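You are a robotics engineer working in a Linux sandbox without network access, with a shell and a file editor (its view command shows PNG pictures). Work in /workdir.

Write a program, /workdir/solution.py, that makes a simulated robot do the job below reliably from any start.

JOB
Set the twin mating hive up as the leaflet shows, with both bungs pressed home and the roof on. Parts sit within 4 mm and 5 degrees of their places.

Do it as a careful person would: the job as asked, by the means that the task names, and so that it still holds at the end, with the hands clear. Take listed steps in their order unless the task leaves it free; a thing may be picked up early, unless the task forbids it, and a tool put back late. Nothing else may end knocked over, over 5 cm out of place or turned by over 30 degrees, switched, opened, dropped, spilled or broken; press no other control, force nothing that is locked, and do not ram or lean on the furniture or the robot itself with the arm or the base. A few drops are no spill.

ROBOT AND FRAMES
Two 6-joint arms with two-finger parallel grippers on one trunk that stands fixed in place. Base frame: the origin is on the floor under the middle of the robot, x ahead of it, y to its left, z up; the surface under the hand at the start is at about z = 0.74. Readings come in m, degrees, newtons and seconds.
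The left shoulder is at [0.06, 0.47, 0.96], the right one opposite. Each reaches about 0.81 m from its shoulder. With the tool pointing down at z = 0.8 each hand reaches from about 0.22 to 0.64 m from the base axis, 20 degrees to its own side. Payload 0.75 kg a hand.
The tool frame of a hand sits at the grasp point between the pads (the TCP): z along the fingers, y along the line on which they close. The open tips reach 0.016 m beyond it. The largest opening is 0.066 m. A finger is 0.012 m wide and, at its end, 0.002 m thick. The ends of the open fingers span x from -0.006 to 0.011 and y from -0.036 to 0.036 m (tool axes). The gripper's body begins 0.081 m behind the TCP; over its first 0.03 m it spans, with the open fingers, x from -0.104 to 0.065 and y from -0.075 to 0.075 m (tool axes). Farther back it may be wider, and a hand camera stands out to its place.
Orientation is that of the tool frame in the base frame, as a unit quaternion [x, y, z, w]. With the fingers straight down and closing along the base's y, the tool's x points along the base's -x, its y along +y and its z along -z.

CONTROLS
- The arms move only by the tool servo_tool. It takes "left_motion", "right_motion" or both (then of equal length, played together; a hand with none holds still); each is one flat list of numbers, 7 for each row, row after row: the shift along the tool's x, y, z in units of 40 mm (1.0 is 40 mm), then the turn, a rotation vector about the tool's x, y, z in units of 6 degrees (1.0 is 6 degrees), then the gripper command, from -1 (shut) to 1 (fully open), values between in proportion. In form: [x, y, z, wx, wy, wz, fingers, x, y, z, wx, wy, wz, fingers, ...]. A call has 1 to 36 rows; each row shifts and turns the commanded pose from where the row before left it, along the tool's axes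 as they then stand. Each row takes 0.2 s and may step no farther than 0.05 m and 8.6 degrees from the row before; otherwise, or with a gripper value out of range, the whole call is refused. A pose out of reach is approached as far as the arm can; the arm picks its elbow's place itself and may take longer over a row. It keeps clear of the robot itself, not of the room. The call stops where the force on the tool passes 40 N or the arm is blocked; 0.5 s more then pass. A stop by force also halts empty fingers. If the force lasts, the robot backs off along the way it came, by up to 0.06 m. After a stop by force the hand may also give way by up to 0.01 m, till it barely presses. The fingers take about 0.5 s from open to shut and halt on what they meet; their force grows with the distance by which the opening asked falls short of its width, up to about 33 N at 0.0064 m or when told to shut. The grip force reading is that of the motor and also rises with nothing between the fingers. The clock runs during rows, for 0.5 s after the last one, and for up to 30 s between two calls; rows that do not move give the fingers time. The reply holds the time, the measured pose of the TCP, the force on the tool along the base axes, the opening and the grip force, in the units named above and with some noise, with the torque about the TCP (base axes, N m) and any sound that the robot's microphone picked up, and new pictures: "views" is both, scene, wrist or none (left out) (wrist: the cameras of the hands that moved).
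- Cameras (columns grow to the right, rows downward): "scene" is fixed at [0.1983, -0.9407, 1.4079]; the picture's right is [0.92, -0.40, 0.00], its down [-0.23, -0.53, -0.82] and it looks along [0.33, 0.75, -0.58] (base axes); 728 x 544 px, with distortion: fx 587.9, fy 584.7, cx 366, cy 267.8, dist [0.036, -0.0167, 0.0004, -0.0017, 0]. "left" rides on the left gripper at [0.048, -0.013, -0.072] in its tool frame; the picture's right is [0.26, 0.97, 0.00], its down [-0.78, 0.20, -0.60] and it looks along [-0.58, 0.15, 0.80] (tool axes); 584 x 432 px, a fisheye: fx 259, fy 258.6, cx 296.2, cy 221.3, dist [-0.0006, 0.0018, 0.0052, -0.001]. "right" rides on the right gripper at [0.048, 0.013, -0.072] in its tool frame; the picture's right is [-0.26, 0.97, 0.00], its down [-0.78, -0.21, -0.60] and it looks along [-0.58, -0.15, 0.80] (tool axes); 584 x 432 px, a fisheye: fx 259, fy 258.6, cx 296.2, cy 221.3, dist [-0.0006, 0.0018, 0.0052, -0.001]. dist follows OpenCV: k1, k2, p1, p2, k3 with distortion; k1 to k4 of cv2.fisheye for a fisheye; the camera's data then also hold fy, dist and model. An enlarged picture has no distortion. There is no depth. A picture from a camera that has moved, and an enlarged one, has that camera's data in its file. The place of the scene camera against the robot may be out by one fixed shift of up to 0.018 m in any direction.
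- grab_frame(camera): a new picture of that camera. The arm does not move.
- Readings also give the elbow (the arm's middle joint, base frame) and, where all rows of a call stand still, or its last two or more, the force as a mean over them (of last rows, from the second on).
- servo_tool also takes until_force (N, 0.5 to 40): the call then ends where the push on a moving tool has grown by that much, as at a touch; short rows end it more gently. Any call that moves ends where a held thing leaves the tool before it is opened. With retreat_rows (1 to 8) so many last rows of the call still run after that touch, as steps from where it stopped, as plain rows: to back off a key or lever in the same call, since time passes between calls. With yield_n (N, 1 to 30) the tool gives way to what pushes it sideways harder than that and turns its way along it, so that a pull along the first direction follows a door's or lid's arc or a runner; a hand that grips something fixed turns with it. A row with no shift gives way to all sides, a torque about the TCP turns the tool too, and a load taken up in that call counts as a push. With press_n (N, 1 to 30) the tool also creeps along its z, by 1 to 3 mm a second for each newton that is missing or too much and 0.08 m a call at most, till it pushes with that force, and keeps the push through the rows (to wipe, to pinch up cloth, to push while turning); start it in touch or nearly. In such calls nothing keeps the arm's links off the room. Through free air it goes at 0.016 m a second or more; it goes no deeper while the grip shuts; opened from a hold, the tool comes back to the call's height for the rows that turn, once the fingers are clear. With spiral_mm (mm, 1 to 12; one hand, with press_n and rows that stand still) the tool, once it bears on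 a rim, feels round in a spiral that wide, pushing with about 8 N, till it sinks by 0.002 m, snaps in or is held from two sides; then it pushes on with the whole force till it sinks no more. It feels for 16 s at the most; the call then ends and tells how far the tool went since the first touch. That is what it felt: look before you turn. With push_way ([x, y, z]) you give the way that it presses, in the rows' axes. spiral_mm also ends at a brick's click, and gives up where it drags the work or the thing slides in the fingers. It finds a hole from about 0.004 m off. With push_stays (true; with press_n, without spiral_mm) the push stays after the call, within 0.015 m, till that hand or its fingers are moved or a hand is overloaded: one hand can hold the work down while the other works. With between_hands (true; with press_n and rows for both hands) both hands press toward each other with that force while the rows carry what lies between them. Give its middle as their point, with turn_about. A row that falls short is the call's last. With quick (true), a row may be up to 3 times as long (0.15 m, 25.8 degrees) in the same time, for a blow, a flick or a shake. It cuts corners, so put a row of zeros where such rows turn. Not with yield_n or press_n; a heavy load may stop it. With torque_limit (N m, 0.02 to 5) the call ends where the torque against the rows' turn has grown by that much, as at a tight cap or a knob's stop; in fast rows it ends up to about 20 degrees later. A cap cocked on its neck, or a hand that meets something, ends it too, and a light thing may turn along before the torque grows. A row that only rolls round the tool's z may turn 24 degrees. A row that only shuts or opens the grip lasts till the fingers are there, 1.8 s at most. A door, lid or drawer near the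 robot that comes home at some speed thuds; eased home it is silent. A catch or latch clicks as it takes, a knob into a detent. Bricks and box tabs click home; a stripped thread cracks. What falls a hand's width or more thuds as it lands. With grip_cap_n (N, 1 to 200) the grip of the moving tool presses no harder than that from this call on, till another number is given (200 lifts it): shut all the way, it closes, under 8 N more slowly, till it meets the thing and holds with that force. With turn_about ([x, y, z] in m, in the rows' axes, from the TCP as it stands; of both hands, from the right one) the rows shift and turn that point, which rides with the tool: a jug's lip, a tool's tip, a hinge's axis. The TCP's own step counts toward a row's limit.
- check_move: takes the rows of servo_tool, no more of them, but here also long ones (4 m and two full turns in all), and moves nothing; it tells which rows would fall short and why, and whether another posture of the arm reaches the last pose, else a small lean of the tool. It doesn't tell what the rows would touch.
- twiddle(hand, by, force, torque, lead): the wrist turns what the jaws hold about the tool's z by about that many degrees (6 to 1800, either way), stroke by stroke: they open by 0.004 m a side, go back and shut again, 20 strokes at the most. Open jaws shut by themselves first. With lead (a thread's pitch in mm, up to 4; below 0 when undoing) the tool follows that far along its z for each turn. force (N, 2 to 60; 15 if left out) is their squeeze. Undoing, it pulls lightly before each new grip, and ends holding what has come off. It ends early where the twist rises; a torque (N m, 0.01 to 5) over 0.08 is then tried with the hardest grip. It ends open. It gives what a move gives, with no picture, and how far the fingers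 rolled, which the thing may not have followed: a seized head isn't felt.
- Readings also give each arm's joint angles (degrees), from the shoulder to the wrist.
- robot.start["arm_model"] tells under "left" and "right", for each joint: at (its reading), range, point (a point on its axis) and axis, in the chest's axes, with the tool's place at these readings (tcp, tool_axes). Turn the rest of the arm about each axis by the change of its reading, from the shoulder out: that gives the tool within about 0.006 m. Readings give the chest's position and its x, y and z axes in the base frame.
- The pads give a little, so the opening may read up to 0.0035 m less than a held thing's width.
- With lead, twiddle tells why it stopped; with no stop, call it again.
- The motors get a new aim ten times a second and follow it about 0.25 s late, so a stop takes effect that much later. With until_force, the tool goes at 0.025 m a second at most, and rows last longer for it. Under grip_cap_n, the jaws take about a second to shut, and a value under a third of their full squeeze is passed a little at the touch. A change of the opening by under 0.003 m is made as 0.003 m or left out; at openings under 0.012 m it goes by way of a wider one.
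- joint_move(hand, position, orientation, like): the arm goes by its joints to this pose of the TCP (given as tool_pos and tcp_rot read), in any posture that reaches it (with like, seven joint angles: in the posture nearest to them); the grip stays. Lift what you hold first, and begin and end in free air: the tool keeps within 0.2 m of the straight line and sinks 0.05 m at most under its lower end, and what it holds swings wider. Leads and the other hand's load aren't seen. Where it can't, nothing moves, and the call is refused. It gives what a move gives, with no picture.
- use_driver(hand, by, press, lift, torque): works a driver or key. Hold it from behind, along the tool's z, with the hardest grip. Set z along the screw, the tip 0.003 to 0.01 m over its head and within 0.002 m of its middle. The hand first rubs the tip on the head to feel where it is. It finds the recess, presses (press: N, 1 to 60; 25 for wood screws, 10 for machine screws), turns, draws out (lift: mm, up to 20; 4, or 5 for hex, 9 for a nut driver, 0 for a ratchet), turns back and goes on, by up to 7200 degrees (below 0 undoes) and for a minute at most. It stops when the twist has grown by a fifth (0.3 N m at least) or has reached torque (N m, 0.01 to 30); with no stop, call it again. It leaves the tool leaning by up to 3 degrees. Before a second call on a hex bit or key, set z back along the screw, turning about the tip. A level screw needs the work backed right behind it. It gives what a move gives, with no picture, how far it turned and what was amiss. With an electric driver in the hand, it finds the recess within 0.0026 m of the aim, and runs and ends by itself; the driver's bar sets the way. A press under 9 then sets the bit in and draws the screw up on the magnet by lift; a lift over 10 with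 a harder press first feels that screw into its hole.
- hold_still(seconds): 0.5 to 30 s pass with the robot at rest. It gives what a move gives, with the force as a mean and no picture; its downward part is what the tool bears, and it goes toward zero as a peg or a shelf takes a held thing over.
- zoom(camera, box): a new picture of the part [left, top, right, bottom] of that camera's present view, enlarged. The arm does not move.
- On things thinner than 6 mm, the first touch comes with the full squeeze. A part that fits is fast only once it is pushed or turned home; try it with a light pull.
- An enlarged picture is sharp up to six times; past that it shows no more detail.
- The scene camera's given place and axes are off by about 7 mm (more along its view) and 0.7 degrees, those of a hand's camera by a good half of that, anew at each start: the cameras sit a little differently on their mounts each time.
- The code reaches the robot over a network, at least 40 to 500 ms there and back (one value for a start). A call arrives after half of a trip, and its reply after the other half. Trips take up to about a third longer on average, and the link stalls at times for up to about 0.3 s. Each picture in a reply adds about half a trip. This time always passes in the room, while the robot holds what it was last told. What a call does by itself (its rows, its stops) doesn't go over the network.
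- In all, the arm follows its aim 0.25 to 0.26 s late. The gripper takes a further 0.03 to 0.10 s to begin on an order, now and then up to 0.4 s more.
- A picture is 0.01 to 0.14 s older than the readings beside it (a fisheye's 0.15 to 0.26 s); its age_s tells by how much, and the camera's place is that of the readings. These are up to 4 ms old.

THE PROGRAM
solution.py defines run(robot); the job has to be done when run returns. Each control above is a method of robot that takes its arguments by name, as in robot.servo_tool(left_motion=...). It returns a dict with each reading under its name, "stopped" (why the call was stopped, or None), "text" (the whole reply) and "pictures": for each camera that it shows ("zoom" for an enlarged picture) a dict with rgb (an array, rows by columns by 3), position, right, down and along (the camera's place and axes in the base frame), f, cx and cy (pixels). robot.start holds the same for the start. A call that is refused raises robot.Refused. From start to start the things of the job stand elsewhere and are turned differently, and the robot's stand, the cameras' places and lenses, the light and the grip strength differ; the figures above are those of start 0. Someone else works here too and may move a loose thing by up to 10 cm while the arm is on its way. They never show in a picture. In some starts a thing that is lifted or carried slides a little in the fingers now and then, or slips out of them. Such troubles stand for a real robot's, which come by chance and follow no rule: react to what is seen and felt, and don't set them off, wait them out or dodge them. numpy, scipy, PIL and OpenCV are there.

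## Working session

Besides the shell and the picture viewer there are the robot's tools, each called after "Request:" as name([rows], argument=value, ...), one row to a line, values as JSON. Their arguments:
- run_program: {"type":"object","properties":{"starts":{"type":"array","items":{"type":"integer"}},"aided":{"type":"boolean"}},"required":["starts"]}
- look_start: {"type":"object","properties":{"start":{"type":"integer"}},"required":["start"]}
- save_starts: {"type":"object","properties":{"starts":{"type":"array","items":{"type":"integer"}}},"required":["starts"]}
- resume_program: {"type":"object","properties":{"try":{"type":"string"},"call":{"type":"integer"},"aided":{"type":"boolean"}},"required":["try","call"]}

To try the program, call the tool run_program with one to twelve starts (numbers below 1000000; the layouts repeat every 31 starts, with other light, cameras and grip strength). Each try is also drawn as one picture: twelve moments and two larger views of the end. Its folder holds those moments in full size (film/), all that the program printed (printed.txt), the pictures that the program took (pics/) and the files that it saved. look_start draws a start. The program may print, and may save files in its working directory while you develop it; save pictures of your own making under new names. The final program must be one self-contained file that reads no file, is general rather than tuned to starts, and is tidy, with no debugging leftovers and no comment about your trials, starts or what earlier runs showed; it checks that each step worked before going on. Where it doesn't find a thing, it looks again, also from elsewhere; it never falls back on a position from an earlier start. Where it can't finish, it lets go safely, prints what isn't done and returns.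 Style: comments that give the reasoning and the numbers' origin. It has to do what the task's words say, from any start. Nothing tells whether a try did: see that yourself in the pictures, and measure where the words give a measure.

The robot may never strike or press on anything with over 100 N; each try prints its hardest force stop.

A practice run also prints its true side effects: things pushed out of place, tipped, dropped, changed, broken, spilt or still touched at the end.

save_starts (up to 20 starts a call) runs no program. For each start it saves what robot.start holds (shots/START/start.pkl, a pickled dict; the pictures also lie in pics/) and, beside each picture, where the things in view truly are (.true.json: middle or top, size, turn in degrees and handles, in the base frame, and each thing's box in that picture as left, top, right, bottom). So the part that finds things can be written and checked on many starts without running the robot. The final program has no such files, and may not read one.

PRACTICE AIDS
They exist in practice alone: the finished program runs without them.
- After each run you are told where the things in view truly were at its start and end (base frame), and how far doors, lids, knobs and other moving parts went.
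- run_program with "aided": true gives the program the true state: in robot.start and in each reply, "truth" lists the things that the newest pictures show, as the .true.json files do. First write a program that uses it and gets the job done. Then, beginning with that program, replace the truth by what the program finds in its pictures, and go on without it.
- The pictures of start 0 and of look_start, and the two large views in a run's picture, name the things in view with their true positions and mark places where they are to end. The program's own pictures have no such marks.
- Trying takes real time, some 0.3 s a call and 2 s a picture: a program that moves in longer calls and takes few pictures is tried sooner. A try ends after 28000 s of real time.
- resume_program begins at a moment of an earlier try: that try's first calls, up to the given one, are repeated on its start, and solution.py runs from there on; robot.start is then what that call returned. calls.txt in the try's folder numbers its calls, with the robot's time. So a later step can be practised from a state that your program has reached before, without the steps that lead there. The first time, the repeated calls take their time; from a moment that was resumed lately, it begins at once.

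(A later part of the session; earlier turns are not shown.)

```bash
cd /workdir && cat src/80_handling.py
```

```text
# ---------------------------------------------------------------------------------------------
# Taking hold of things, putting them aside, and passing them from hand to hand.  Ways to do so
# are compared by a cost; an easy hold costs about 2.
# ---------------------------------------------------------------------------------------------

BACK_OFF = 0.05             # a hand comes and goes this far along its fingers
LINE_UP = 9 * MM            # the height of a hand is good to about 5 mm
SQUEEZE = 0.005             # the opening may read 3.5 mm less than a held thing's width, known to 1.5 mm
REGRASP, IN_THE_WAY = 16, 25        # putting a thing down to take it anew; putting another aside first
NO_ROOM = 60                        # taking a thing for which the hand reaches no free spot

Plan = collections.namedtuple("Plan", "cost hand name grip tool width")


def leaning(rng, count):
    """Random attitudes of a hand that points down, leaning towards its camera or away from it."""
    return pose(turn(2, rng.uniform(-np.pi, np.pi, count)) @ turn(1, np.pi - rng.uniform(0, 62 * DEG, count))
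                @ turn(2, rng.choice((0, np.pi), count) + rng.normal(size=count) * 12 * DEG))


class Handler(Seeker):
    def __init__(self, robot):
        super().__init__(robot)
        self.grips = {kind: Grips(kind, self.shapes[kind], self.robot_shapes) for kind in PINCHES}
        self.tried, self.keep_clear = [], []

    # ---- rating holds ----

    def loose(self, *without):
        """The things that could be put aside."""
        return [name for name in self.around(*without) if kind_of(name) in RESTS and name not in self.seated]

    def reach_cost(self, hand, *tools, leeway=0.0):
        """The strain of passing through several stacks of tool poses, one after the other."""
        angles = np.array([solve(stack, hand) for stack in tools])
        swing = abs(angles - angles[0]).max((0, -1))
        return strain(angles, leeway).max(0) + np.where(swing < 60 * DEG, (swing / (40 * DEG)) ** 2, np.inf)

    def rooms_for(self, tools, opening, names):
        """The hand's least clearances from the bench and from some things, on its way to these poses."""
        probes, solids = self.hand_probes(opening), self.solids(names)
        return np.min([clearances(tools @ shift(z=-back), probes, solids) for back in (0, 0.02, BACK_OFF)], axis=0)

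    def opening_for(self, tool, width, names, leeways):
        """The fingers open as far as leaves equal room inside and outside of them."""
        openings = np.minimum(width + np.array(leeways) * MM, FULL_OPENING)
        return max(openings, key=lambda opening: min(self.rooms_for(tool, opening, names).min(), (opening - width) / 2))

    def rate(self, hand, tools, openings, lift, names, loose=(), leeway=0.0):
        """The cost of each tool pose among some things, and of the straight way up from there."""
        cost = self.reach_cost(hand, tools, shift(z=lift) @ tools, tools @ shift(z=-BACK_OFF), leeway=leeway)
        openings, movable = np.broadcast_to(openings, cost.shape), np.array([[name in loose] for name in ("bench", *names, "mount")])
        for opening in np.unique(openings[np.isfinite(cost)]):
            some = np.flatnonzero(np.isfinite(cost) & (openings == opening))
            rooms = self.rooms_for(tools[some], opening, names)
            cost[some] += np.where(rooms > np.where(movable, MM, -2 * MM), (np.maximum(6 * MM - rooms, 0) / (4 * MM)) ** 2,
                                   np.where(movable, IN_THE_WAY, np.inf)).sum(0)
        # The hand's camera sees most from above.
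        return cost + 0.5 * (1 - tools[:, 2, 0]) + 0.7 * (1 + tools[:, 2, 2])

    def lift_for(self, name):
        """How far a thing has to rise to be free of all round it."""
        lifts = np.array([0.025, 0.04, 0.06, 0.08, 0.1, 0.12])
        probes = self.load_probes(name, np.eye(4))
        room = clearance(pose(p=np.outer(lifts, UP)) @ self.pose(name), probes, self.solids(self.around(name)))
        return lifts[np.argmax(room > min(0.012, room.max() - MM))]

    def plan_taking(self, name, values=None, loose=()):
        """The best way to take a thing; values tell for each hand what each hold costs from then on."""
        grips, M, lift, plans = self.grips[kind_of(name)], self.pose(name), self.lift_for(name), []
        for hand in HANDS:
            cost = grips.costs + (0 if values is None else values[hand])
            some = np.flatnonzero(np.isfinite(cost))
            cost[some] += self.rate(hand, M @ grips.tools[some], grips.widths[some] + 0.01, lift, self.around(name), loose)
            # A hold that was used on this thing before has not done the job.
            for plan in self.tried:
                if (plan.hand, plan.name) == (hand, name):
                    distance, angle = gap(plan.tool, grips.tools)
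                    cost += 3 * np.exp(-distance / 0.03 - angle / (30 * DEG))
            best = np.argmin(cost)
            plans.append(Plan(cost[best], hand, name, best, grips.tools[best], grips.widths[best]))
        return min(plans, key=lambda plan: plan.cost)

    def in_the_way(self, tool, opening, loose):
        """The loose things that a hand would touch on its way to a pose; that way is noted to be kept clear."""
        points = apply(np.array([tool, tool @ shift(z=-BACK_OFF)]), self.hand_probes(opening)[:, :3]).reshape(-1, 3)
        blockers = [name for name, room in zip(loose, self.rooms_for(tool, opening, loose)[1:]) if room <= MM]
        if blockers:
            self.keep_clear.append(footprint(points[points[:, 2] < points[:, 2].min() + 0.09]))
        return blockers

    def pick_up(self, plan, pinned=()):
        """Takes a thing as planned, or else the first thing that has to be put aside for that."""
        if not np.isfinite(plan.cost):
            return self.draw_out(plan.name)
        pinned = (*pinned, plan.name)
        blockers = self.in_the_way(self.pose(plan.name) @ plan.tool, plan.width + 0.01, self.loose(*pinned))
        if blockers and plan.cost >= IN_THE_WAY:
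            self.pick_up_any(blockers, pinned)
        else:
            self.take(plan)

    def pick_up_any(self, names, pinned=()):
        self.pick_up(min((self.plan_clearing(name, pinned) for name in names), key=lambda plan: plan.cost), pinned)

    # ---- one hand ----

    def inspect(self, hand, name, *more):
        """Looks through the hand's camera at a thing, and at others if they show."""
        seen = self.look(hand, [*more, name])
        if seen.get("hive") is False and self.look("scene", ["hive"], self.corners("hive"))["hive"]:
            seen["hive"] = None
        self.miss_none(seen)
        return seen

    def miss_none(self, seen):
        gone = [name for name in seen if seen[name] is False and name not in FIXTURES]
        for name in set(gone) & set(self.around()):
            self.lose(name)
        if gone:
            raise Trouble(f"the {gone[0]} is not where it was")

    def neighbours(self, name):
        """What may have been moved into the way, or helps to tell where the hand is."""
        return [other for other in self.unseated()
                if other != name and ground_gap(self.footprint(name), self.footprint(other)) < 0.1]

    def reach_for(self, hand, name, tool, width):
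        """Brings the open fingers round a thing, correcting by what the hand's camera shows."""
        self.set_opening(hand, self.opening_for(self.pose(name) @ tool, width, self.around(name), (26, 20, 15, 10)))
        self.travel(hand, self.pose(name) @ tool @ shift(z=-BACK_OFF))
        before = self.pose(name)
        self.inspect(hand, name, *self.neighbours(name))
        if gap(before @ tool, self.pose(name) @ tool)[0] > 0.02:
            raise Trouble(f"the {name} has moved")
        self.glide(hand, self.pose(name) @ tool @ shift(z=-0.02))
        self.inspect(hand, name)
        self.miss_none({name: name not in self.unconfirmed})
        self.settle(hand, self.pose(name) @ tool @ shift(z=-0.02), 2 * MM)
        self.glide(hand, self.pose(name) @ tool, CREEP)
        if np.linalg.norm(self.miss(hand, self.pose(name) @ tool)[0]) > 0.012:
            raise Trouble(f"the {hand} hand does not get round the {name}")
        self.settle(hand, self.pose(name) @ tool, 1.8 * MM, CREEP, tries=3, height=2 * MM)

    def grip(self, hand, name, grip):
        """Shuts the fingers on a thing; it then lies centred between them and flat against their pads."""
        arm, grips = self.arms[hand], self.grips[kind_of(name)]
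        tool, width = grips.tools[grip], grips.widths[grip]
        self.set_opening(hand, 0)
        if not max(width - SQUEEZE, MM) < arm.opening < width + 3 * MM:
            raise Trouble(f"the {hand} hand missed the {name}")
        about = pose(p=PINCH)
        off = difference(about, inverse(self.pose(hand)) @ self.pose(name) @ tool @ about) * [1, 0, 1, 0, 1, 0]
        held = about @ motion(off) @ inverse(about) @ inverse(tool)
        own = adjoint(inverse(held) @ about)
        self.add(name, hand, held, own @ spread([1.5, 0.5, 1.5], [2, 2.5, 2]) @ own.T, self.nodes[name].shape)
        self.nodes[name].play = own @ spread([3, 0.3, 3], [1.5, 5, 1.5]) @ own.T
        arm.load, arm.width, arm.attempts = name, width, 0

    def take(self, plan):
        hand, lift = plan.hand, self.lift_for(plan.name)
        self.tried.append(plan)
        self.rest(OTHER_HAND[hand])
        self.reach_for(hand, plan.name, plan.tool, plan.width)
        self.grip(hand, plan.name, plan.grip)
        self.nudge(hand, lift * UP)
        self.check_load(hand)

    def holds(self, hand):
        arm = self.arms[hand]
        return arm.opening > max(arm.width - SQUEEZE, MM)

    def check_load(self, hand):
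        if not self.holds(hand):
            raise Trouble(f"the {self.arms[hand].load} slipped out of the {hand} hand")
        self.inspect(hand, self.arms[hand].load)

    def withdraw(self, hand, opening):
        """Opens the fingers and draws them back along themselves."""
        self.set_opening(hand, opening)
        self.glide(hand, self.pose(hand) @ shift(z=-0.02), CREEP)
        self.glide(hand, self.pose(hand) @ shift(z=0.02 - BACK_OFF), afresh=True)
        self.anchor(hand)

    def let_go(self, hand, parent=None, leeways=(16, 12, 8, 5)):
        arm = self.arms[hand]
        name, arm.load = arm.load, None
        self.attach(name, parent)
        self.loosen(name, spread(1.5, 1.5))
        self.nodes[name].play = FREE_PLAY
        if parent is None and self.pose(name)[2, 2] > 0.98 and self.pose(name)[2, 3] < TABLE_Z + 0.012:
            self.level(name)
        self.withdraw(hand, self.opening_for(self.pose(hand), arm.width, self.around(name), leeways))

    # ---- with a fingertip ----

    def touch_down(self, hand, name, tool):
        """Sets the shut fingers down on a thing, at a pose in its frame."""
        self.rest(OTHER_HAND[hand])
        self.set_opening(hand, 0)
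        self.travel(hand, shift(z=0.025) @ self.pose(name) @ tool)
        self.inspect(hand, name)
        self.settle(hand, shift(z=LINE_UP) @ self.pose(name) @ tool, 2 * MM, point=FINGERTIP)
        self.glide(hand, self.pose(name) @ tool, CREEP, FINGERTIP)
        self.press(hand, 2, rows=10)

    def draw_out(self, name):
        """Draws a thing that no hand can take over the bench by a fingertip: nearer, and into the open."""
        rng, shape, M, others = self.rng, self.nodes[name].shape, self.pose(name), self.around(name)
        eye, rays = self.middle(name) + UP, np.c_[rng.normal(size=(30000, 2)) * 0.012, -np.ones(30000)]
        nearness = shape.cast(apply(inverse(M), eye), rays @ M[:3, :3])[0]
        spots = eye + rays[nearness > 0] / nearness[nearness > 0, None]
        # The thing does not tip over where the finger bears on it low down and well inside its foot.
        hull = apply(M, shape.hull)
        inside = -ground_gap(footprint(hull[hull[:, 2] < hull[:, 2].min() + 3 * MM]), footprint(spots[:, None]))
        tipping = np.maximum(0.7 * (spots[:, 2] - hull[:, 2].min()) + 8 * MM - inside, 0) / MM
        tools = leaning(rng, len(spots)) @ pose(p=-FINGERTIP)
        tools[:, :3, 3] += spots + 3 * MM * UP
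        pulls = COMPASS[::6] * 0.07
        ways = np.maximum(self.footprint(name) + pulls @ COMPASS.T, self.footprint(name))
        gaps = np.min([self.bench_gap(ways)] + [ground_gap(ways, self.footprint(other)) for other in others], axis=0)
        plans = []
        for hand in HANDS:
            cost = self.rate(hand, tools, 0, 0.02, others) + tipping
            best = np.argsort(cost)[:30]
            for pull, room in zip(pulls, gaps):
                total = cost[best] + max(0.02 - room, 0) / 0.005 + rng.uniform(0, 1) + sum(
                    self.rate(hand, pose(p=share * pull) @ tools[best], 0, 0.02, others) for share in (0.5, 1))
                total += np.linalg.norm((eye + pull - shoulder(hand))[:2]) / 0.01
                plans.append((total.min(), hand, tools[best[np.argmin(total)]], pull))
        cost, hand, tool, pull = min(plans, key=lambda plan: plan[0])
        if not np.isfinite(cost):
            raise Trouble(f"no hand can get at the {name}")
        self.touch_down(hand, name, inverse(M) @ tool)
        self.press(hand, 2, sway=np.outer(np.linspace(0, 1, 20), pull))
        self.nudge(hand, 0.05 * UP)
        self.set_opening(hand, FULL_OPENING)
        self.lose(name)
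        self.discover(hand)

    # ---- putting things down ----

    def bench_gap(self, prints):
        """How far footprints stay inside the bench's edges."""
        low, high = self.bench_span()
        return (np.r_[high, -low] - prints[..., ::len(COMPASS) // 4]).min(-1)

    def free_spots(self, name, count=9000):
        """Poses at which a thing can be left, and their costs."""
        kind, shape, rng = kind_of(name), self.nodes[name].shape, self.rng
        others, cells = self.around(name), BENCH_GRID[self.bench_seen]
        zones = np.array([self.footprint(other) for other in others] + [zone - 0.008 for zone in self.keep_clear])
        room = ground_gap(footprint(cells[:, None])[:, None], zones).min(1)
        reach = np.min([np.linalg.norm((cells - shoulder(hand))[:, :2], axis=1) for hand in HANDS], axis=0)
        cells = cells[(room > np.sort(shape.high - shape.low)[1] / 2) & (reach < 0.68)]
        R = turn(2, rng.uniform(-np.pi, np.pi, count)) @ turn(0, rng.choice(RESTS.get(kind, (-90, 90)), count) * DEG)
        spots = lying(shape, R, *(rng.choice(cells, count) - R @ shape.centre).T[:2]) if len(cells) else np.zeros((0, 4, 4))
        prints = footprint(apply(spots, shape.hull))
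        gaps = np.min([self.bench_gap(prints) + 0.015] + [ground_gap(prints, zone) for zone in zones], axis=0)
        cells = np.rint((apply(spots, shape.samples)[..., :2] - BENCH_GRID[0, 0, :2]) / 0.01).astype(int)
        bare = self.bench_seen[tuple(np.clip(cells, 0, np.array(self.bench_seen.shape) - 1).T)].mean(0)
        good = (gaps > 0.012) & (bare > 0.7)
        spots, costs = spots[good], (np.maximum(0.05 - gaps[good], 0) / 0.016) ** 2
        # One cover also lies well on the battens of the other.
        for other in self.loose(name):
            if kind == kind_of(other) == "cover" and self.pose(other)[2, 3] < TABLE_Z + 3 * MM:
                stacked = self.pose(other) @ standing(0, 0, shape.high[2], np.arange(24) * 15 * DEG)
                prints = footprint(apply(stacked, shape.hull))
                gaps = np.min([ground_gap(prints, zone) for zone in np.delete(zones, others.index(other), 0)], axis=0)
                spots, costs = np.vstack([spots, stacked[gaps > 0.005]]), np.r_[costs, np.full(np.sum(gaps > 0.005), 5.0)]
        return spots, costs + np.linalg.norm(spots[:, :2, 3] - self.pose(name)[:2, 3], axis=1) / 0.2

    def plan_clearing(self, name, pinned=()):
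        """The best way to take a thing that is only to be put aside."""
        grips, (spots, costs) = self.grips[kind_of(name)], self.free_spots(name)
        some = self.rng.permutation(len(spots))[:300]
        poses = spots[some, None] @ grips.tools
        return self.plan_taking(name, {hand: (strain(solve(poses, hand)) + costs[some, None]).min(0, initial=NO_ROOM)
                                       for hand in HANDS}, self.loose(name, *pinned))

    def choose_spot(self, hand, values):
        """The free spot within the hand's reach from which the thing is best taken again."""
        name = self.arms[hand].load
        grips, (spots, costs) = self.grips[kind_of(name)], self.free_spots(name)
        # A thing that was taken from a higher place may have to drop the last bit, as the hand meets the bench first.
        held, opening = inverse(self.nodes[name].local), self.arms[hand].width + 0.01
        drops = np.clip(-clearance(spots @ held, self.hand_probes(opening), []), 0, 0.025)
        spots[:, 2, 3] += drops
        costs += drops / (3 * MM) + self.rate(hand, spots @ held, opening, 0.04, self.around())
        order = np.argsort(costs)[:min(400, np.isfinite(costs).sum())]
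        spots, costs = spots[order], costs[order]
        if not len(spots):
            raise Trouble(f"there is no room to put the {name} down")
        # First by the arms' reach alone, then exactly for the best few.
        later = np.full(len(spots), 100.0)
        for tilt, taker in itertools.product(np.unique(spots[:, 2, 1].round(1)), HANDS):
            some = np.flatnonzero(spots[:, 2, 1].round(1) == tilt)
            value = grips.costs + (0 if values is None else values[taker])
            holds = np.flatnonzero(grips.off_bench(spots[some[0]]) & np.isfinite(value))
            holds = holds[np.argsort(value[holds] + self.rng.uniform(0, 4, len(holds)))[:120]]
            cost = strain(solve(spots[some, None] @ grips.tools[holds], taker)) + value[holds]
            later[some] = np.minimum(later[some], cost.min(1, initial=np.inf))

        def total(index):
            with self.imagining({name: spots[index]}):
                return costs[index] + min(self.plan_taking(name, values).cost, 100)

        return spots[min(np.argsort(costs + later)[:5], key=total)]

    def put_down(self, hand, values=None):
        name = self.arms[hand].load
        spot = self.choose_spot(hand, values)

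        def aim(height):
            return shift(z=height) @ spot @ inverse(self.nodes[name].local)

        self.rest(OTHER_HAND[hand])
        self.travel(hand, aim(0.04))
        self.inspect(hand, name, *self.neighbours(name))
        self.glide(hand, aim(0.012))
        self.settle(hand, aim(0.012), 4 * MM, tries=2)
        self.glide(hand, aim(0.002), CREEP)
        self.press(hand, 2)
        self.let_go(hand)
        self.inspect(hand, name)

    def put_down_blind(self, hand):
        """Puts down a thing of which it is not known how it lies in the fingers."""
        name = self.arms[hand].load
        tool = self.choose_spot(hand, None) @ inverse(self.nodes[name].local)
        self.travel(hand, shift(z=self.nodes[name].shape.radius) @ tool)
        self.press(hand, 2, rows=30)
        self.let_go(hand, leeways=(30,))
        self.lose(name)

    # ---- two hands ----

    def meeting(self, giver, held, tool):
        """Where in the air a thing is best passed on, and the cost; held and tool are the two holds."""
        count, taker = 4000, OTHER_HAND[giver]
        places = self.rng.uniform((0.26, -0.16, 0.98), (0.42, 0.16, 1.08), (count, 3))
        given = pose(Rotation.random(count, self.rng).as_matrix(), places)
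        M = given @ inverse(held)
        tools = {giver: given, taker: M @ tool}
        cost = sum(self.reach_cost(hand, stack, stack @ shift(z=-BACK_OFF)) + abs(solve(stack, hand)[:, 3:]).sum(1) / 6
                   for hand, stack in tools.items())
        # Each wrist stays on its own side and over the thing, and the thing hangs as upright as it can.
        left, right = (apply(tools[hand], -HAND_LENGTH * UP) for hand in HANDS)
        cost += 1 - M[:, 2, 2] + np.where((left[:, 1] - right[:, 1] > 0.24) & (np.minimum(left, right)[:, 2] > 0.98), 0, np.inf)
        return M[np.argmin(cost)], cost.min()

    def passing_costs(self, giver, values):
        """The cost of handing a thing over, for each hold of the taker's."""
        arm = self.arms[giver]
        grips, held = self.grips[kind_of(arm.load)], inverse(self.nodes[arm.load].local)
        return values[OTHER_HAND[giver]] + grips.costs + passing_cost(grips.beside(held[None], np.array([arm.width]))[0])

    def pass_on(self, giver, costs):
        taker, arm = OTHER_HAND[giver], self.arms[giver]
        name = arm.load
        grips, held = self.grips[kind_of(name)], inverse(self.nodes[name].local)
        plans = [(*self.meeting(giver, held, grips.tools[grip]), grip) for grip in np.argsort(costs)[:25]]
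        M, cost, grip = min(plans, key=lambda plan: plan[1] + costs[plan[2]])
        if not np.isfinite(cost + costs[grip]):
            raise Trouble(f"the {name} cannot be handed over")
        self.rest(taker)
        self.travel(giver, M @ held)
        self.check_load(giver)
        self.reach_for(taker, name, grips.tools[grip], grips.widths[grip])
        self.grip(taker, name, grip)
        arm.load = None
        self.withdraw(giver, arm.width + 0.016)
        self.check_load(taker)
        self.rest(giver)
```

```bash
cd /workdir && cat src/90_job.py src/35_grips.py
```

```text
# ---------------------------------------------------------------------------------------------
# The job.  Each step is chosen afresh from what is believed, so after any trouble the program
# only has to get its hands clear and its belief right again.
# ---------------------------------------------------------------------------------------------

PATIENCE = 40           # steps without a part more in its seat
# Before these parts hide them, and at the end, the parts that were set earlier are looked at again.
AUDITS = {"cover": ("divider", "feeder", "frame"), "roof": ("cover", "bung"), None: ("slide", "roof")}


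class Builder(Siter):
    def __init__(self, robot):
        super().__init__(robot)
        self.sited, self.audits = False, dict(AUDITS)
        # A plan that finds no choice at all ends in one of the last two.
        self.mishaps = Trouble, robot.Refused, ValueError, LookupError

    def next_kind(self):
        return next((kind for kind in SEATS if self.free_seats(kind)), None)

    def needed(self):
        return [name for name in self.missing if name not in (*ROUGH, "slide stand")]

    def step(self):
        """Does the next thing that is to be done; False once there is none."""
        holder, needed = next((hand for hand in HANDS if self.arms[hand].load), None), self.needed()
        unpressed = [name for name in self.seated
                     if kind_of(name) == "bung" and name not in self.snapped and self.presses[name] < PRESSES]
        if needed and not (holder and "hive" in self.things):
            self.seek(needed)
            if self.needed():
                raise Trouble(f"the {self.needed()[0]} is nowhere to be seen")
        elif holder and self.sited and kind_of(self.arms[holder].load) == self.next_kind():
            self.deliver(holder)
        elif holder:
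            self.put_down(holder)
        elif self.unchecked:
            self.check_seat(self.unchecked[0])
        elif unpressed:
            self.press_home(unpressed[0])
        elif self.next_kind() in self.audits:
            for hand in HANDS:
                self.rest(hand)
            self.audit(self.audits.pop(self.next_kind()))
        elif self.next_kind():
            self.keep_clear = []
            self.review("scene", [name for name in self.unseated() if name not in FIXTURES])
            if not self.needed():
                self.sited = self.fetch(self.next_kind()) if self.sited else not self.move_hive()
        else:
            return False
        return True

    def refit(self, hand):
        """Finds a thing again that has turned or slid between the fingers."""
        name = self.arms[hand].load
        node, picture, about = self.nodes[name], self.shoot(hand), pose(p=PINCH)
        held, guesses = node.local, []
        for angle in sorted(np.arange(-100, 101, 20) * DEG, key=abs):
            node.local = about @ pose(turn(1, angle)) @ inverse(about) @ held
            match = self.match(picture, name, 6 * node.play)
            if match.count >= 25 and match.support > SURE:
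                guesses.append((match.score - 0.2 * abs(angle), match))
        node.local = held
        if guesses:
            match = max(guesses, key=lambda guess: guess[0])[1]
            node.local = self.nodes[f"{hand} camera"].local @ match.seen
            self.loosen(name, 4 * node.play)
            self.absorb(name, match)
        return bool(guesses)

    def recover(self):
        """Gets the hands clear of everything, and finds out what they still hold."""
        self.note(self.robot.hold_still(seconds=0.6))
        for hand, arm in sorted(self.arms.items(), key=lambda item: item[1].load is not None):
            with contextlib.suppress(*self.mishaps):
                if arm.load and not self.holds(hand):
                    name, arm.load = arm.load, None
                    self.attach(name, None)
                    self.lose(name)
                if arm.load == "hive":
                    self.let_go(hand)
                elif arm.load:
                    known = self.look(hand, [arm.load])[arm.load] is not False or self.refit(hand)
                    self.nudge(hand, UP * (self.lift_for(arm.load) if "hive" in self.things else RIM * MM))
                    if not known:
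                        self.put_down_blind(hand)
                elif not self.at_rest(hand):
                    self.withdraw(hand, max(arm.opening + 0.01, FULL_OPENING * (arm.fingers + 1) / 2))

    def work(self):
        """Goes on step by step until the job is done or stops getting on; returns what was last amiss."""
        best, idle, amiss = 0, 0, None
        while idle < PATIENCE:
            try:
                if not self.step():
                    return None
            except self.mishaps as trouble:
                amiss, idle = str(trouble), idle + 2
                self.recover()
            best, idle = max(best, len(self.seated)), 0 if len(self.seated) > best else idle + 1
        return amiss or "the work did not get on"

    def finish(self):
        """Leaves nothing in the hands and the hands clear."""
        for hand, arm in self.arms.items():
            with contextlib.suppress(*self.mishaps):
                if arm.load:
                    self.put_down(hand)
            # Failing that, the thing is set down on whatever is under it.
            with contextlib.suppress(*self.mishaps):
                if arm.load:
                    for _ in range(4):
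                        self.press(hand, 2, rows=30)
                    self.let_go(hand)
            with contextlib.suppress(*self.mishaps):
                self.rest(hand)


def run(robot):
    builder = Builder(robot)
    builder.survey()
    amiss = builder.work()
    builder.finish()
    if amiss:
        left = [kind for kind, seats in SEATS.items() if sum(kind_of(name) == kind for name in builder.seated) < len(seats)]
        print(f"Not done: {amiss}.  Still to be set: {', '.join(left) or 'nothing'}.")
    for name in builder.seated:
        if kind_of(name) == "bung" and name not in builder.snapped:
            print(f"Not sure: {name} was not heard to snap home.")


# ---------------------------------------------------------------------------------------------
# The ways to hold each thing, and the places where the things belong.
# ---------------------------------------------------------------------------------------------

def hand_probes(parts, opening):
    """Points on the hand with their margins, which grow away from the fingertips: its turn is less sure than their place."""
    points = np.vstack([parts[side].probes + [0, side * opening / 2, 0] for side in (-1, 1)]
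                       + [parts["palm"].probes, parts["camera"].probes])
    return np.c_[points, 0.03 * np.linalg.norm(points - PINCH, axis=1)]


def row_of(xs, ys, zs):
    return list(itertools.product(xs, ys, zs))


def both_signs(*values):
    return sorted({sign * value for value in values for sign in (-1, 1)})


X_AXIS, Y_AXIS, Z_AXIS = np.eye(3)
# For each kind: pinch points, closing axis and width (mm), and whether the hold is fit for setting
# the thing in its place.  The other holds serve to pick it up and hand it over.
PINCHES = {
    "divider": [(row_of(both_signs(0, 18, 36), [0], [96]), Y_AXIS, 6, True),
                (row_of(both_signs(52), [0], [45, 75]) + row_of(both_signs(0, 36), [0], [10]), Y_AXIS, 6, False)],
    "feeder": [(row_of(both_signs(0, 15, 30, 40), [0], [76]), Y_AXIS, 32, True),
               (row_of(both_signs(42), [0], [20, 45]), Y_AXIS, 32, False),
               (row_of(both_signs(60), both_signs(8), [76.5]), Z_AXIS, 7, False)],
    "frame": [(row_of(both_signs(0, 14, 28, 38), [0], [86.5]), Y_AXIS, 22, True),
              (row_of(both_signs(49), [0], [20, 55]), Y_AXIS, 18, False),
              (row_of(both_signs(59), both_signs(5), [86.5]) + row_of([0], both_signs(7.5), [86.5]), Z_AXIS, 7, False)],
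    "slide": [([(0, -14, 47)], X_AXIS, 12, True),
              (row_of([0], [-1.5], [14, 30, 46]), X_AXIS, 40, False),
              (row_of(both_signs(15), [-1.5], [31, 46]), Y_AXIS, 3, False),
              ([(0, -16, 46)], Z_AXIS, 18, False)],
    "cover": [(row_of(both_signs(46), both_signs(0, 20, 38), [17.5]), X_AXIS, 12, True)],
    "bung": [([(0, 0, 13.5)], X_AXIS, 35, True)],
    "roof": [(row_of(both_signs(0, 15), [0], [57]), Y_AXIS, 20, True)],
    "hive": [(row_of(both_signs(20, 55, 90), both_signs(66), [92]), Y_AXIS, 12, True),
             (row_of(both_signs(128), both_signs(0, 35), [105]), X_AXIS, 12, True)],
}


# The hand as balls: centre, radius, and whether the ball goes along with a finger.
HAND_BALLS = np.array([(x * MM, side * y * MM, z * MM, radius * MM, on_finger) for x, y, z, radius, on_finger in (
    (4, 6, 8, 8, 1), (1, 12, -12, 14, 1), (0, 24, -48, 25, 1), (0, 45, -92, 38, 0), (-70, 0, -110, 38, 0),
    (52, 0, -83, 32, 0), (0, 0, -150, 45, 0)) for side in ((-1, 1) if y else (1,))])


class Grips:
    """All holds of one kind of thing, as tool poses in the thing's frame."""

    def __init__(self, kind, shape, parts):
        tools, widths, fit = [], [], []
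        for pinches, axis, width, for_setting in PINCHES[kind]:
            down = -Z_AXIS if axis[2] == 0 else X_AXIS
            frames = [np.array([np.cross(y, down), y, down]).T @ turn(1, np.arange(0, 360, 7.5) * DEG) for y in (axis, -axis)]
            found = (pose(np.vstack(frames), np.array(pinches)[:, None] * MM) @ pose(p=-PINCH)).reshape(-1, 4, 4)
            # The open hand must get there without touching the thing itself.
            probes = hand_probes(parts, (width + 5) * MM)
            found = found[np.minimum(*(clearances(found @ shift(z=-back), probes, [(shape, np.eye(4))])[1]
                                       for back in (0, 0.02))) > 0]
            if kind == "bung":
                found = (likenesses(kind)[:, None] @ found[found[:, 0, 1] > 0]).reshape(-1, 4, 4)
            tools += list(found)
            widths += [width * MM] * len(found)
            fit += [for_setting] * len(found)
        self.tools, self.widths, self.fit = np.array(tools), np.array(widths), np.array(fit)
        # A thing turns in the fingers the more easily the farther to one side its weight hangs.
        self.costs = np.linalg.norm((apply(self.tools, PINCH) - shape.centre)[:, :2], axis=1) / 0.04
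        self.probes = hand_probes(parts, self.widths.max())

    def off_bench(self, M):
        """Which holds keep the hand off the bench while the thing lies at M."""
        return clearance(M @ self.tools, self.probes, []) > 2 * MM

    def beside(self, tools, widths):
        """For other holds of the same thing: the room between a hand there and one at each of these holds."""
        def balls(tools, widths):
            centres = HAND_BALLS[:, :3] + np.sign(HAND_BALLS[:, :3] * Y_AXIS) * (HAND_BALLS[:, 4] * widths[:, None] / 2)[..., None]
            return np.swapaxes(centres @ np.swapaxes(tools[:, :3, :3], 1, 2) + tools[:, None, :3, 3], 0, 1).astype(np.float32)

        room = np.full((len(tools), len(self.tools)), FAR, np.float32)
        for (a, radius_a), (b, radius_b) in itertools.product(zip(balls(tools, widths), HAND_BALLS[:, 3]),
                                                              zip(balls(self.tools, self.widths), HAND_BALLS[:, 3])):
            np.minimum(room, cdist(a, b) - radius_a - radius_b, out=room)
        # The two arms come from opposite sides.
        return np.where(tools[:, :3, 2] @ self.tools[:, :3, 2].T < 0.2, room, -FAR)

    def passing_costs(self):
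        return passing_cost(self.beside(self.tools, self.widths))


def passing_cost(room):
    return np.where(room > 6 * MM, 8 + ((FAR - room) / (10 * MM)) ** 2, np.inf)


def placed(x, y, z, yaw_deg):
    return standing(x * MM, y * MM, z * MM, yaw_deg * DEG)


# Each part's places in the hive's frame, in the leaflet's order.
SEATS = {
    "divider": [placed(0, 0, FLOOR, 90)],
    "feeder": [placed(x, 0, LEDGE - 73, 90) for x in FEEDER_SLOTS],
    "frame": [placed(x, 0, LEDGE - 83, 90) for x in FRAME_SLOTS],
    "slide": [placed(x, -72.5, FLOOR, 0) for x in ENTRANCES],
    "cover": [placed(x, 0, RIM - 4.5, 0) for x in COVER_PLACES],
    "bung": [placed(x, 0, RIM - 0.5, 0) for x in COVER_PLACES],
    "roof": [placed(0, 0, 100, 0)],
}
# How far over its seat a part is clear of the hive.
HOVER = {"divider": 0.118, "feeder": 0.097, "frame": 0.107, "slide": 0.042, "cover": 0.03, "bung": 0.03, "roof": 0.05}
# Beside a hanging part there is little room for the fingers; once its lugs are in their 13 mm deep
# notches it is left to drop the rest.
DROP = collections.defaultdict(float, feeder=0.005, frame=0.005)


# How the things that can be put aside lie on the bench, as turns about their x axes in degrees: a
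# slide rests on its back or on its tab.  Frames and the divider stay in their stands until needed.
RESTS = {"feeder": (0,), "slide": (-90, 64), "cover": (0,), "bung": (0,), "roof": (0,)}


def lying(shape, R, x=0.0, y=0.0):
    """The pose(s) of a thing that touches the bench in an attitude."""
    return pose(R, np.stack(np.broadcast_arrays(x, y, TABLE_Z - (R[..., 2, :] @ shape.hull.T).min(-1)), -1))


def likenesses(kind):
    """The turns after which a thing looks the same."""
    count = {"slide": 1, "hive": 1, "bung": 24}.get(kind, 2)
    return standing(0, 0, 0, np.arange(count) * 2 * np.pi / count)
```

```bash
cd /workdir && dev/lg 025_start12 | awk '/#113/{f=1} f' | head -70
```

```text
  travel #113 left miss(-0.7 -1.7 0.1) 1.6 q(71 -19 110 -3 62 -1) F(0 1 -2) w27.9
REACH #113 right slide 2 pinch(0 -1 46) w40 tilt56 err(0 -8 -5) yaw-1 tilt64/64
  travel #116 right miss(-0.6 -4.2 4.4) 0.5 q(60 36 113 -68 62 146) F(0 1 1) w49.8
 GRIP #121 slide 2 q(55 41 110 -74 58 148) F(-2 -2 2) w38.8
   nudge right (0 0 25)
CHECKPOINT 123 step  real 415 cpu 72
PUTDOWN right slide 2
   nudge right (-6 -4 3)
  travel #125 right miss(-2.3 -0.4 3.6) 0.7 q(27 45 87 -69 59 124) F(-4 -3 2) w38.8
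    press(2,) swayFalse
      #129 moved(1.4 0.3 -4.9) F(-4 -2 4) off(269.4 163.6 -34.2)(32.8 70.7 113.7) 
 LETGO #129 q(27 52 84 -72 58 129) F(-4 -2 4) w38.8
CHECKPOINT 133 step  real 446 cpu 74
REACH #134 right slide 2 pinch(0 -1 30) w40 tilt33 err(-2 -2 -0) yaw1 tilt64/64
   nudge right (0 0 8)
  travel #138 right miss(-0.5 0.6 18.3) 0.4 q(26 38 86 -41 53 -78) F(1 1 2) w65.8
 GRIP #143 slide 2 q(22 47 83 -44 47 -75) F(-3 -2 1) w39.1
   nudge right (0 0 25)
CHECKPOINT 145 step  real 481 cpu 76
PUTDOWN right slide 2
  travel #146 right miss(-2.4 -0.5 5.8) 0.3 q(20 43 80 -41 55 -78) F(1 -0 -3) w39.1
    press(2,) swayFalse
      #150 moved(0.8 -0.1 -3.5) F(-5 -1 6) off(289.4 174.3 -32.7)(36.7 67.2 107.8) 
 LETGO #150 q(20 49 78 -43 52 -74) F(-5 -1 6) w39.1
CHECKPOINT 154 step  real 515 cpu 79
REACH #155 right slide 2 pinch(0 -1 14) w40 tilt6 err(-3 -0 1) yaw0 tilt66/64
  travel #158 right miss(-0.0 0.7 5.8) 0.4 q(6 49 59 6 73 63) F(-0 0 1) w50.2
 GRIP #163 slide 2 q(7 54 62 6 66 63) F(-5 -1 2) w38.9
   nudge right (0 0 25)
CHECKPOINT 165 step  real 549 cpu 80
PUTDOWN right slide 2
  travel #167 right miss(0.0 -0.7 8.5) 0.3 q(14 45 68 -4 63 -117) F(8 1 -2) w38.8
    press(2,) swayFalse
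      #171 moved(0.7 -0.2 -4.9) F(-3 -0 6) off(239.0 153.3 -34.3)(60.9 -25.1 -40.6)
 LETGO #171 q(13 50 70 -5 55 -116) F(-3 -0 6) w38.8
CHECKPOINT 175 step  real 593 cpu 83
REACH #176 right slide 2 pinch(0 -1 46) w40 tilt13 err(-3 -1 -0) yaw0 tilt65/64
  travel #179 right miss(-0.9 1.0 6.7) 0.5 q(20 39 77 -13 58 74) F(7 2 -2) w65.8
 GRIP #184 slide 2 q(18 45 76 -13 53 73) F(-4 -3 2) w38.8
   nudge right (0 0 25)
CHECKPOINT 186 step  real 621 cpu 84
PUTDOWN right slide 2
  travel #187 right miss(0.7 1.2 6.3) 0.3 q(2 40 76 12 58 -68) F(5 0 -2) w38.8
    press(2,) swayFalse
      #191 moved(0.8 -0.6 -5.2) F(-3 0 6) off(299.9 164.1 -34.1)(56.5 36.7 59.1) s
 LETGO #191 q(2 45 77 12 52 -69) F(-3 0 6) w38.8
CHECKPOINT 195 step  real 652 cpu 87
REACH #196 right slide 2 pinch(0 -2 46) w40 tilt20 err(-2 -0 -0) yaw-0 tilt65/64
  travel #199 right miss(-0.6 -0.3 6.3) 0.2 q(-4 37 84 22 53 99) F(6 -0 -1) w59.8
 GRIP #204 slide 2 q(-2 44 82 25 47 98) F(-2 0 2) w38.8
   nudge right (0 0 25)
CHECKPOINT 206 step  real 676 cpu 88
PUTDOWN right slide 2
  travel #208 right miss(-0.4 -1.4 8.4) 0.7 q(19 36 84 -23 54 -94) F(-2 -0 1) w38.8
    press(2,) swayFalse
      #212 moved(0.0 -0.2 -3.0) F(-2 0 6) off(268.8 143.4 -32.8)(59.6 -28.7 -46.3)
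 LETGO #212 q(19 42 85 -25 48 -91) F(-2 0 6) w38.8
CHECKPOINT 216 step  real 708 cpu 91
REACH #217 right slide 2 pinch(0 -1 46) w40 tilt48 err(-2 -1 1) yaw-3 tilt63/64
  travel #220 right miss(-0.6 -1.7 7.6) 0.8 q(33 40 91 -57 60 126) F(-1 -1 2) w65.8
 GRIP #225 slide 2 q(29 47 89 -63 56 126) F(-3 -1 2) w38.9
   nudge right (0 0 25)
CHECKPOINT 227 step  real 733 cpu 93
PUTDOWN right slide 2
  travel #228 right miss(-0.2 0.6 7.6) 0.3 q(25 39 94 -73 40 114) F(5 2 -4) w38.9
    press(2,) swayFalse
      #232 moved(1.7 0.3 -3.2) F(-4 -2 5) off(256.2 194.3 -33.9)(62.4 -17.9 -28.9)
 LETGO #232 q(25 45 93 -81 38 124) F(-4 -2 5) w38.9
CHECKPOINT 236 step  real 754 cpu 95
REACH #237 right slide 2 pinch(0 -2 14) w40 tilt40 err(-2 -4 2) yaw-3 tilt70/64
```

```bash
cd /workdir && cat src/85_fitting.py
```

```text
# ---------------------------------------------------------------------------------------------
# Setting the parts into the hive.
# ---------------------------------------------------------------------------------------------

# Each part has a narrows on its way down: the height over its seat at which it would first touch,
# the height by which it is through, the level of the edge that has to enter, and how exactly that
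# is lined up (mm).
NARROWS = {"divider": (105, 92, 0, 0.8), "feeder": (13, 8, 73, 1), "frame": (13, 8, 83, 1), "slide": (32, 3, 0, 0.8),
           "cover": (4.5, 2, 0, 1), "bung": (6, 3.2, 0, 0.8), "roof": (17, 3, 0, 1.2)}
SETTING_ROOM = 0.009    # plans leave room for the fingers to open this much, about twice what they need
PRESSES = 3             # how often a bung is pressed without a snap


def sweep(offset, radius):
    """Shifts that lead to a place and twice round it."""
    angles = np.linspace(0, 4 * np.pi, 17)[1:, None] if radius else np.zeros((3, 1))
    circle = np.c_[np.cos(angles), np.sin(angles), 0 * angles] * radius * np.minimum(angles / np.pi, 1)
    return np.vstack([np.outer([1 / 3, 2 / 3, 1], offset), offset + circle, offset])


class Fitter(Handler):
    def __init__(self, robot):
        super().__init__(robot)
        self.presses, self.snapped = collections.Counter(), set()

    # ---- choosing ----

    def setting_costs(self, hand, kind, tools, openings, names, loose=(), leeway=0.0):
        """For each hold the cost of its best free seat, and that seat."""
        # Any turn of a bung is as good as another: its holds cover them all, a single hold needs them all.
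        turns = likenesses(kind)[:1 if kind == "bung" and len(tools) > 1 else None]
        seats = [Seat(base, local @ turned) for base, local in self.free_seats(kind) for turned in turns]
        costs = np.array([self.rate(hand, shift(z=DROP[kind]) @ self.seat_pose(seat) @ tools, openings, HOVER[kind], names, loose, leeway)
                          for seat in seats])
        return costs.min(0), [seats[index] for index in costs.argmin(0)]

    def values(self, kind, loose=()):
        """For each hand and hold: what it still costs to get a part into a seat; and the best such setting."""
        grips, values, settings = self.grips[kind], {}, []
        names = [name for name in self.around() if kind_of(name) != kind or name in self.seated]
        tools, openings = grips.tools[grips.fit], grips.widths[grips.fit] + SETTING_ROOM
        for hand in HANDS:
            values[hand] = np.full(len(grips.tools), np.inf)
            costs, seats = self.setting_costs(hand, kind, tools, openings, names, loose)
            values[hand][grips.fit], best = costs, np.argmin(costs)
            settings.append((costs[best], self.seat_pose(seats[best]) @ tools[best], openings[best]))
        if kind == "bung":
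            values = {hand: np.resize(value.reshape(len(likenesses(kind)), -1).min(0), len(value)) for hand, value in values.items()}
        for _ in range(2):
            values = {hand: np.minimum(values[hand], (grips.passing_costs + values[OTHER_HAND[hand]] + grips.costs).min(1))
                      for hand in HANDS}
        return values, min(settings, key=lambda setting: setting[0])

    def regrasp_cost(self, kind, values):
        """What it costs to go on from a hold by putting the part down on the bench first."""
        grips = self.grips[kind]
        costs = [(value + grips.costs)[grips.off_bench(lying(self.shapes[kind], turn(0, tilt * DEG)))].min()
                 for tilt in RESTS.get(kind, ()) for value in values.values()]
        return REGRASP + min(costs, default=np.inf)

    def fetch(self, kind):
        """Takes a part of a kind, or something that is in its way; False if no hand can reach its seats."""
        values, (cost, *_) = self.values(kind)
        if not np.isfinite(cost):
            cost, tool, opening = self.values(kind, self.loose())[1]
            blockers = self.in_the_way(tool, opening, self.loose())
            if not np.isfinite(cost) or not blockers:
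                return False
            self.pick_up_any(blockers)
            return True
        values = {hand: np.minimum(value, self.regrasp_cost(kind, values)) for hand, value in values.items()}
        names = [name for name in self.unseated() if kind_of(name) == kind]
        # One that lies amiss in the hive comes first.
        amiss = [name for name in names if ground_gap(self.footprint(name), self.footprint("hive")) < -0.01]
        plans = [self.plan_taking(name, values, self.loose(name)) for name in amiss or names]
        self.pick_up(min(plans, key=lambda plan: plan.cost))
        return True

    def deliver(self, hand):
        """Sets a held part in its seat, or else brings it into a better hold."""
        arm = self.arms[hand]
        kind, held = kind_of(arm.load), inverse(self.nodes[arm.load].local)
        # A hold never comes out quite as planned, so it is judged more mildly than plans are.
        (cost,), (seat,) = self.setting_costs(hand, kind, held[None], arm.width + 3 * MM, self.around(), leeway=3 * DEG)
        cost += 9 * arm.attempts
        if cost > 8:
            values = self.values(kind)[0]
            passing, regrasp = self.passing_costs(hand, values), self.regrasp_cost(kind, values)
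            if passing.min() < min(cost - 3, regrasp):
                return self.pass_on(hand, passing)
            if regrasp < cost or not np.isfinite(cost):
                return self.put_down(hand, values)
        arm.attempts += 1
        self.set_in(hand, arm.load, seat)

    # ---- setting ----

    def off_seat(self, name, seat, M=None):
        """How far a part's middle lies off a seat, and its turn; a bung may be turned any way about its axis."""
        M, centre = inverse(self.pose(seat.base)) @ (self.pose(name) if M is None else M), self.nodes[name].shape.centre
        turned = Rotation.from_matrix(M[:3, :3] @ seat.local[:3, :3].T).as_rotvec()
        return apply(M, centre) - apply(seat.local, centre), turned * [1, 1, kind_of(name) != "bung"]

    def watch(self, hand, name, seat, scene=False):
        """Looks at a held part and its seat together; through the scene camera too where the part hides its seat."""
        bases = sorted({"hive", seat.base}, reverse=True)
        if not self.inspect(hand, name, *bases)["hive"]:
            self.miss_none({"hive": self.look("scene", [*bases, name], self.corners(name, "hive"))["hive"]})
        elif scene:
            self.look("scene", [*bases, name], self.corners(name))

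    def aim(self, name, seat, height):
        M = shift(z=height) @ self.seat_pose(seat)
        if kind_of(name) == "slide":
            # A slide is lined up a little off the wall.  It then leans its lower edge on the wall,
            # which leads it into the 4 mm slot, and it comes upright as it goes in.
            lean, nearer = (np.interp(height / MM, (12, 28, 36, 41), values) for values in ((0, 5, 5, 5), (0, 2, 2, -2.5)))
            M = M @ pose(turn(0, lean * DEG), nearer * MM * Y_AXIS)
        return M @ inverse(self.nodes[name].local)

    def line_up(self, hand, name, seat, height, point, within):
        """Moves and looks in turn until a look finds nothing more to correct."""
        for attempt in range(4):
            self.settle(hand, self.aim(name, seat, height), within, point=point)
            self.watch(hand, name, seat, scene=not attempt)
            if self.settle(hand, self.aim(name, seat, height), 1.4 * within, point=point, tries=0, height=7 * MM):
                return

    def lower(self, hand, name, seat, touch, through, point):
        """Lowers a part through a narrows in short steps.  If it catches, it is pushed lightly, drawn to its place and swayed."""
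        def height():
            return self.miss(hand, self.aim(name, seat, 0), point)[0][2]

        self.glide(hand, self.aim(name, seat, min(touch + 4 * MM, height() - 2 * MM)), CREEP, point)
        self.glide(hand, self.aim(name, seat, max(touch - 4 * MM, 0)), CREEP, point)
        self.anchor(hand)
        stalls = 0
        for _ in range(10):
            before = height()
            if before < through or stalls == 3:
                break
            if before < touch - 2.5 * MM and not stalls:
                self.glide(hand, self.aim(name, seat, max(through - 3.5 * MM, before - 9 * MM)), CREEP, point, afresh=True)
            else:
                # Under the push the hand follows sideways by only about three quarters.
                off = self.miss(hand, self.aim(name, seat, before), point)[0] * [1, 1, 0]
                self.press(hand, 2, sway=sweep(-1.3 * off, (0, 2, 3.5)[stalls] * MM))
            stalls = 0 if height() < before - 1.2 * MM else stalls + 1
        return height() < through

    def set_in(self, hand, name, seat):
        kind, self.heard = kind_of(name), ""
        self.rest(OTHER_HAND[hand])
        self.travel(hand, self.aim(name, seat, HOVER[kind]))
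        self.watch(hand, name, seat)
        touch, through, level, within = np.array(NARROWS[kind]) * MM
        if DROP[kind]:
            # Up to its lugs a hanging part has 8 mm of room all round.
            self.settle(hand, self.aim(name, seat, HOVER[kind]), 3 * MM, height=0.015)
        for _ in range(3):
            point = apply(self.nodes[name].local, level * UP)
            self.line_up(hand, name, seat, touch + LINE_UP, point, within)
            sunk = self.lower(hand, name, seat, touch, through, point)
            # The hand also sinks where the part turns between the fingers instead of going in.
            self.watch(hand, name, seat, scene=True)
            off, turned = self.off_seat(name, seat)
            if np.linalg.norm(turned) > 10 * DEG:
                raise Trouble(f"the {name} has turned in the fingers")
            if off[2] + 0.6 * np.linalg.norm(turned[:2]) * self.nodes[name].shape.radius < through + (3 if sunk else 1) * MM:
                break
        else:
            raise Trouble(f"the {name} does not go in")
        if kind == "divider":
            for height in (0.06, 0.03, 0.008):
                self.glide(hand, self.aim(name, seat, height), CREEP, afresh=True)
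            self.press(hand, 4, rows=8)
        self.presses[name] = 0
        self.snapped.discard(name)
        self.assume_seated(name, seat)
        self.let_go(hand, seat.base)
        self.note_snap(name)

    def note_snap(self, name):
        if "snap" in self.heard:
            self.snapped.add(name)

    def press_home(self, name):
        """Pushes on the middle of a bung with shut fingers, as upright as either arm can hold them."""
        tools = leaning(self.rng, 3000) @ pose(p=-FINGERTIP)
        tools[:, :3, 3] += apply(self.pose(name), self.nodes[name].shape.high * UP)
        costs = {hand: self.rate(hand, tools, 0, 0.03, self.around(name)) + 25 * (1 + tools[:, 2, 2])
                 + 0.3 * gap(self.pose(hand), tools)[1] for hand in HANDS}
        hand, self.heard = min(HANDS, key=lambda hand: costs[hand].min()), ""
        if np.isinf(costs[hand].min()):
            raise Trouble(f"no hand can press the {name}")
        self.touch_down(hand, name, inverse(self.pose(name)) @ tools[np.argmin(costs[hand])])
        self.presses[name] += 1
        self.unchecked.append(name)
        try:
            self.bear_down(hand, 30)        # the firmest push that such a fit may need
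        finally:
            self.note_snap(name)
        self.nudge(hand, 0.03 * UP)
        self.set_opening(hand, 0.05)

    # ---- checking ----

    def fits(self, name, seat, M=None):
        """The job allows 4 mm and 5 degrees; the rest is left for the error of seeing."""
        off, turned = self.off_seat(name, seat, M)
        return np.linalg.norm(off) < 3.6 * MM and abs(off[2]) < 3 * MM and np.linalg.norm(turned) < 4 * DEG

    def vote(self, picture, name, seat):
        """1 if a picture shows a part in its seat, -1 if it shows it elsewhere or not at all, 0 if it cannot tell."""
        self.add(name, seat.base, seat.local, SEATED_PLAY, self.nodes[name].shape)
        there = self.match(picture, name)
        if there.count < 25:
            return 0
        other = max((self.match(picture, name, scale * FREE_PLAY) for scale in (1, 4)),
                    key=lambda match: match.score if match.count > 0.6 * there.count else -np.inf)
        best = other if other.count > 0.6 * there.count and other.score > there.score + 0.4 else there
        if best.support < SURE:
            return -int(there.count > 60)
        return (1 if best.support > 0.6 else 0) if self.fits(name, seat, best.view @ best.seen) else -1

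    def check_seat(self, name):
        """Looks whether a part sits right; where the first pictures do not agree that it does, a close view decides."""
        seat, left, pictures, votes = self.seated[name], self.nodes[name].local, [], []

        def consult(camera):
            pictures.append(self.shoot(camera, self.corners(name) if camera == "scene" else None))
            self.track(pictures[-1], "hive")
            if seat.base != "hive":
                self.track(pictures[-1], seat.base)
            votes.append(self.vote(pictures[-1], name, seat))

        for camera in (*(hand for hand in HANDS if not self.at_rest(hand)), "scene"):
            consult(camera)
        if min(votes) < 0 or not any(votes):
            self.miss_none(self.look("scene", ["hive"], self.corners("hive")))
            hand = self.close_up(name)
            if hand:
                consult(hand)
                votes[-1] *= 1.5
        good = sum(votes) >= 0
        self.add(name, seat.base, *((seat.local, SEATED_PLAY) if good else (left, FREE_PLAY)), self.nodes[name].shape)
        self.nodes[name].play = SEATED_PLAY if good else FREE_PLAY
        seen = [self.track(picture, name) for picture, vote in zip(pictures, votes) if vote > 0 or not good]
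        self.unseat(name)
        if good:
            self.seated[name] = seat
        else:
            self.miss_none({name: any(seen)})
            raise Trouble(f"the {name} does not sit right")

    def audit(self, kinds):
        """Looks again at parts that were set before; any that seems amiss is then checked."""
        picture = self.shoot("scene", self.corners("hive"))
        self.miss_none({"hive": self.track(picture, "hive")})
        self.unchecked += [name for name, seat in self.seated.items() if kind_of(name) in kinds
                           and (self.track(picture, name) is False or not self.fits(name, seat))]
```

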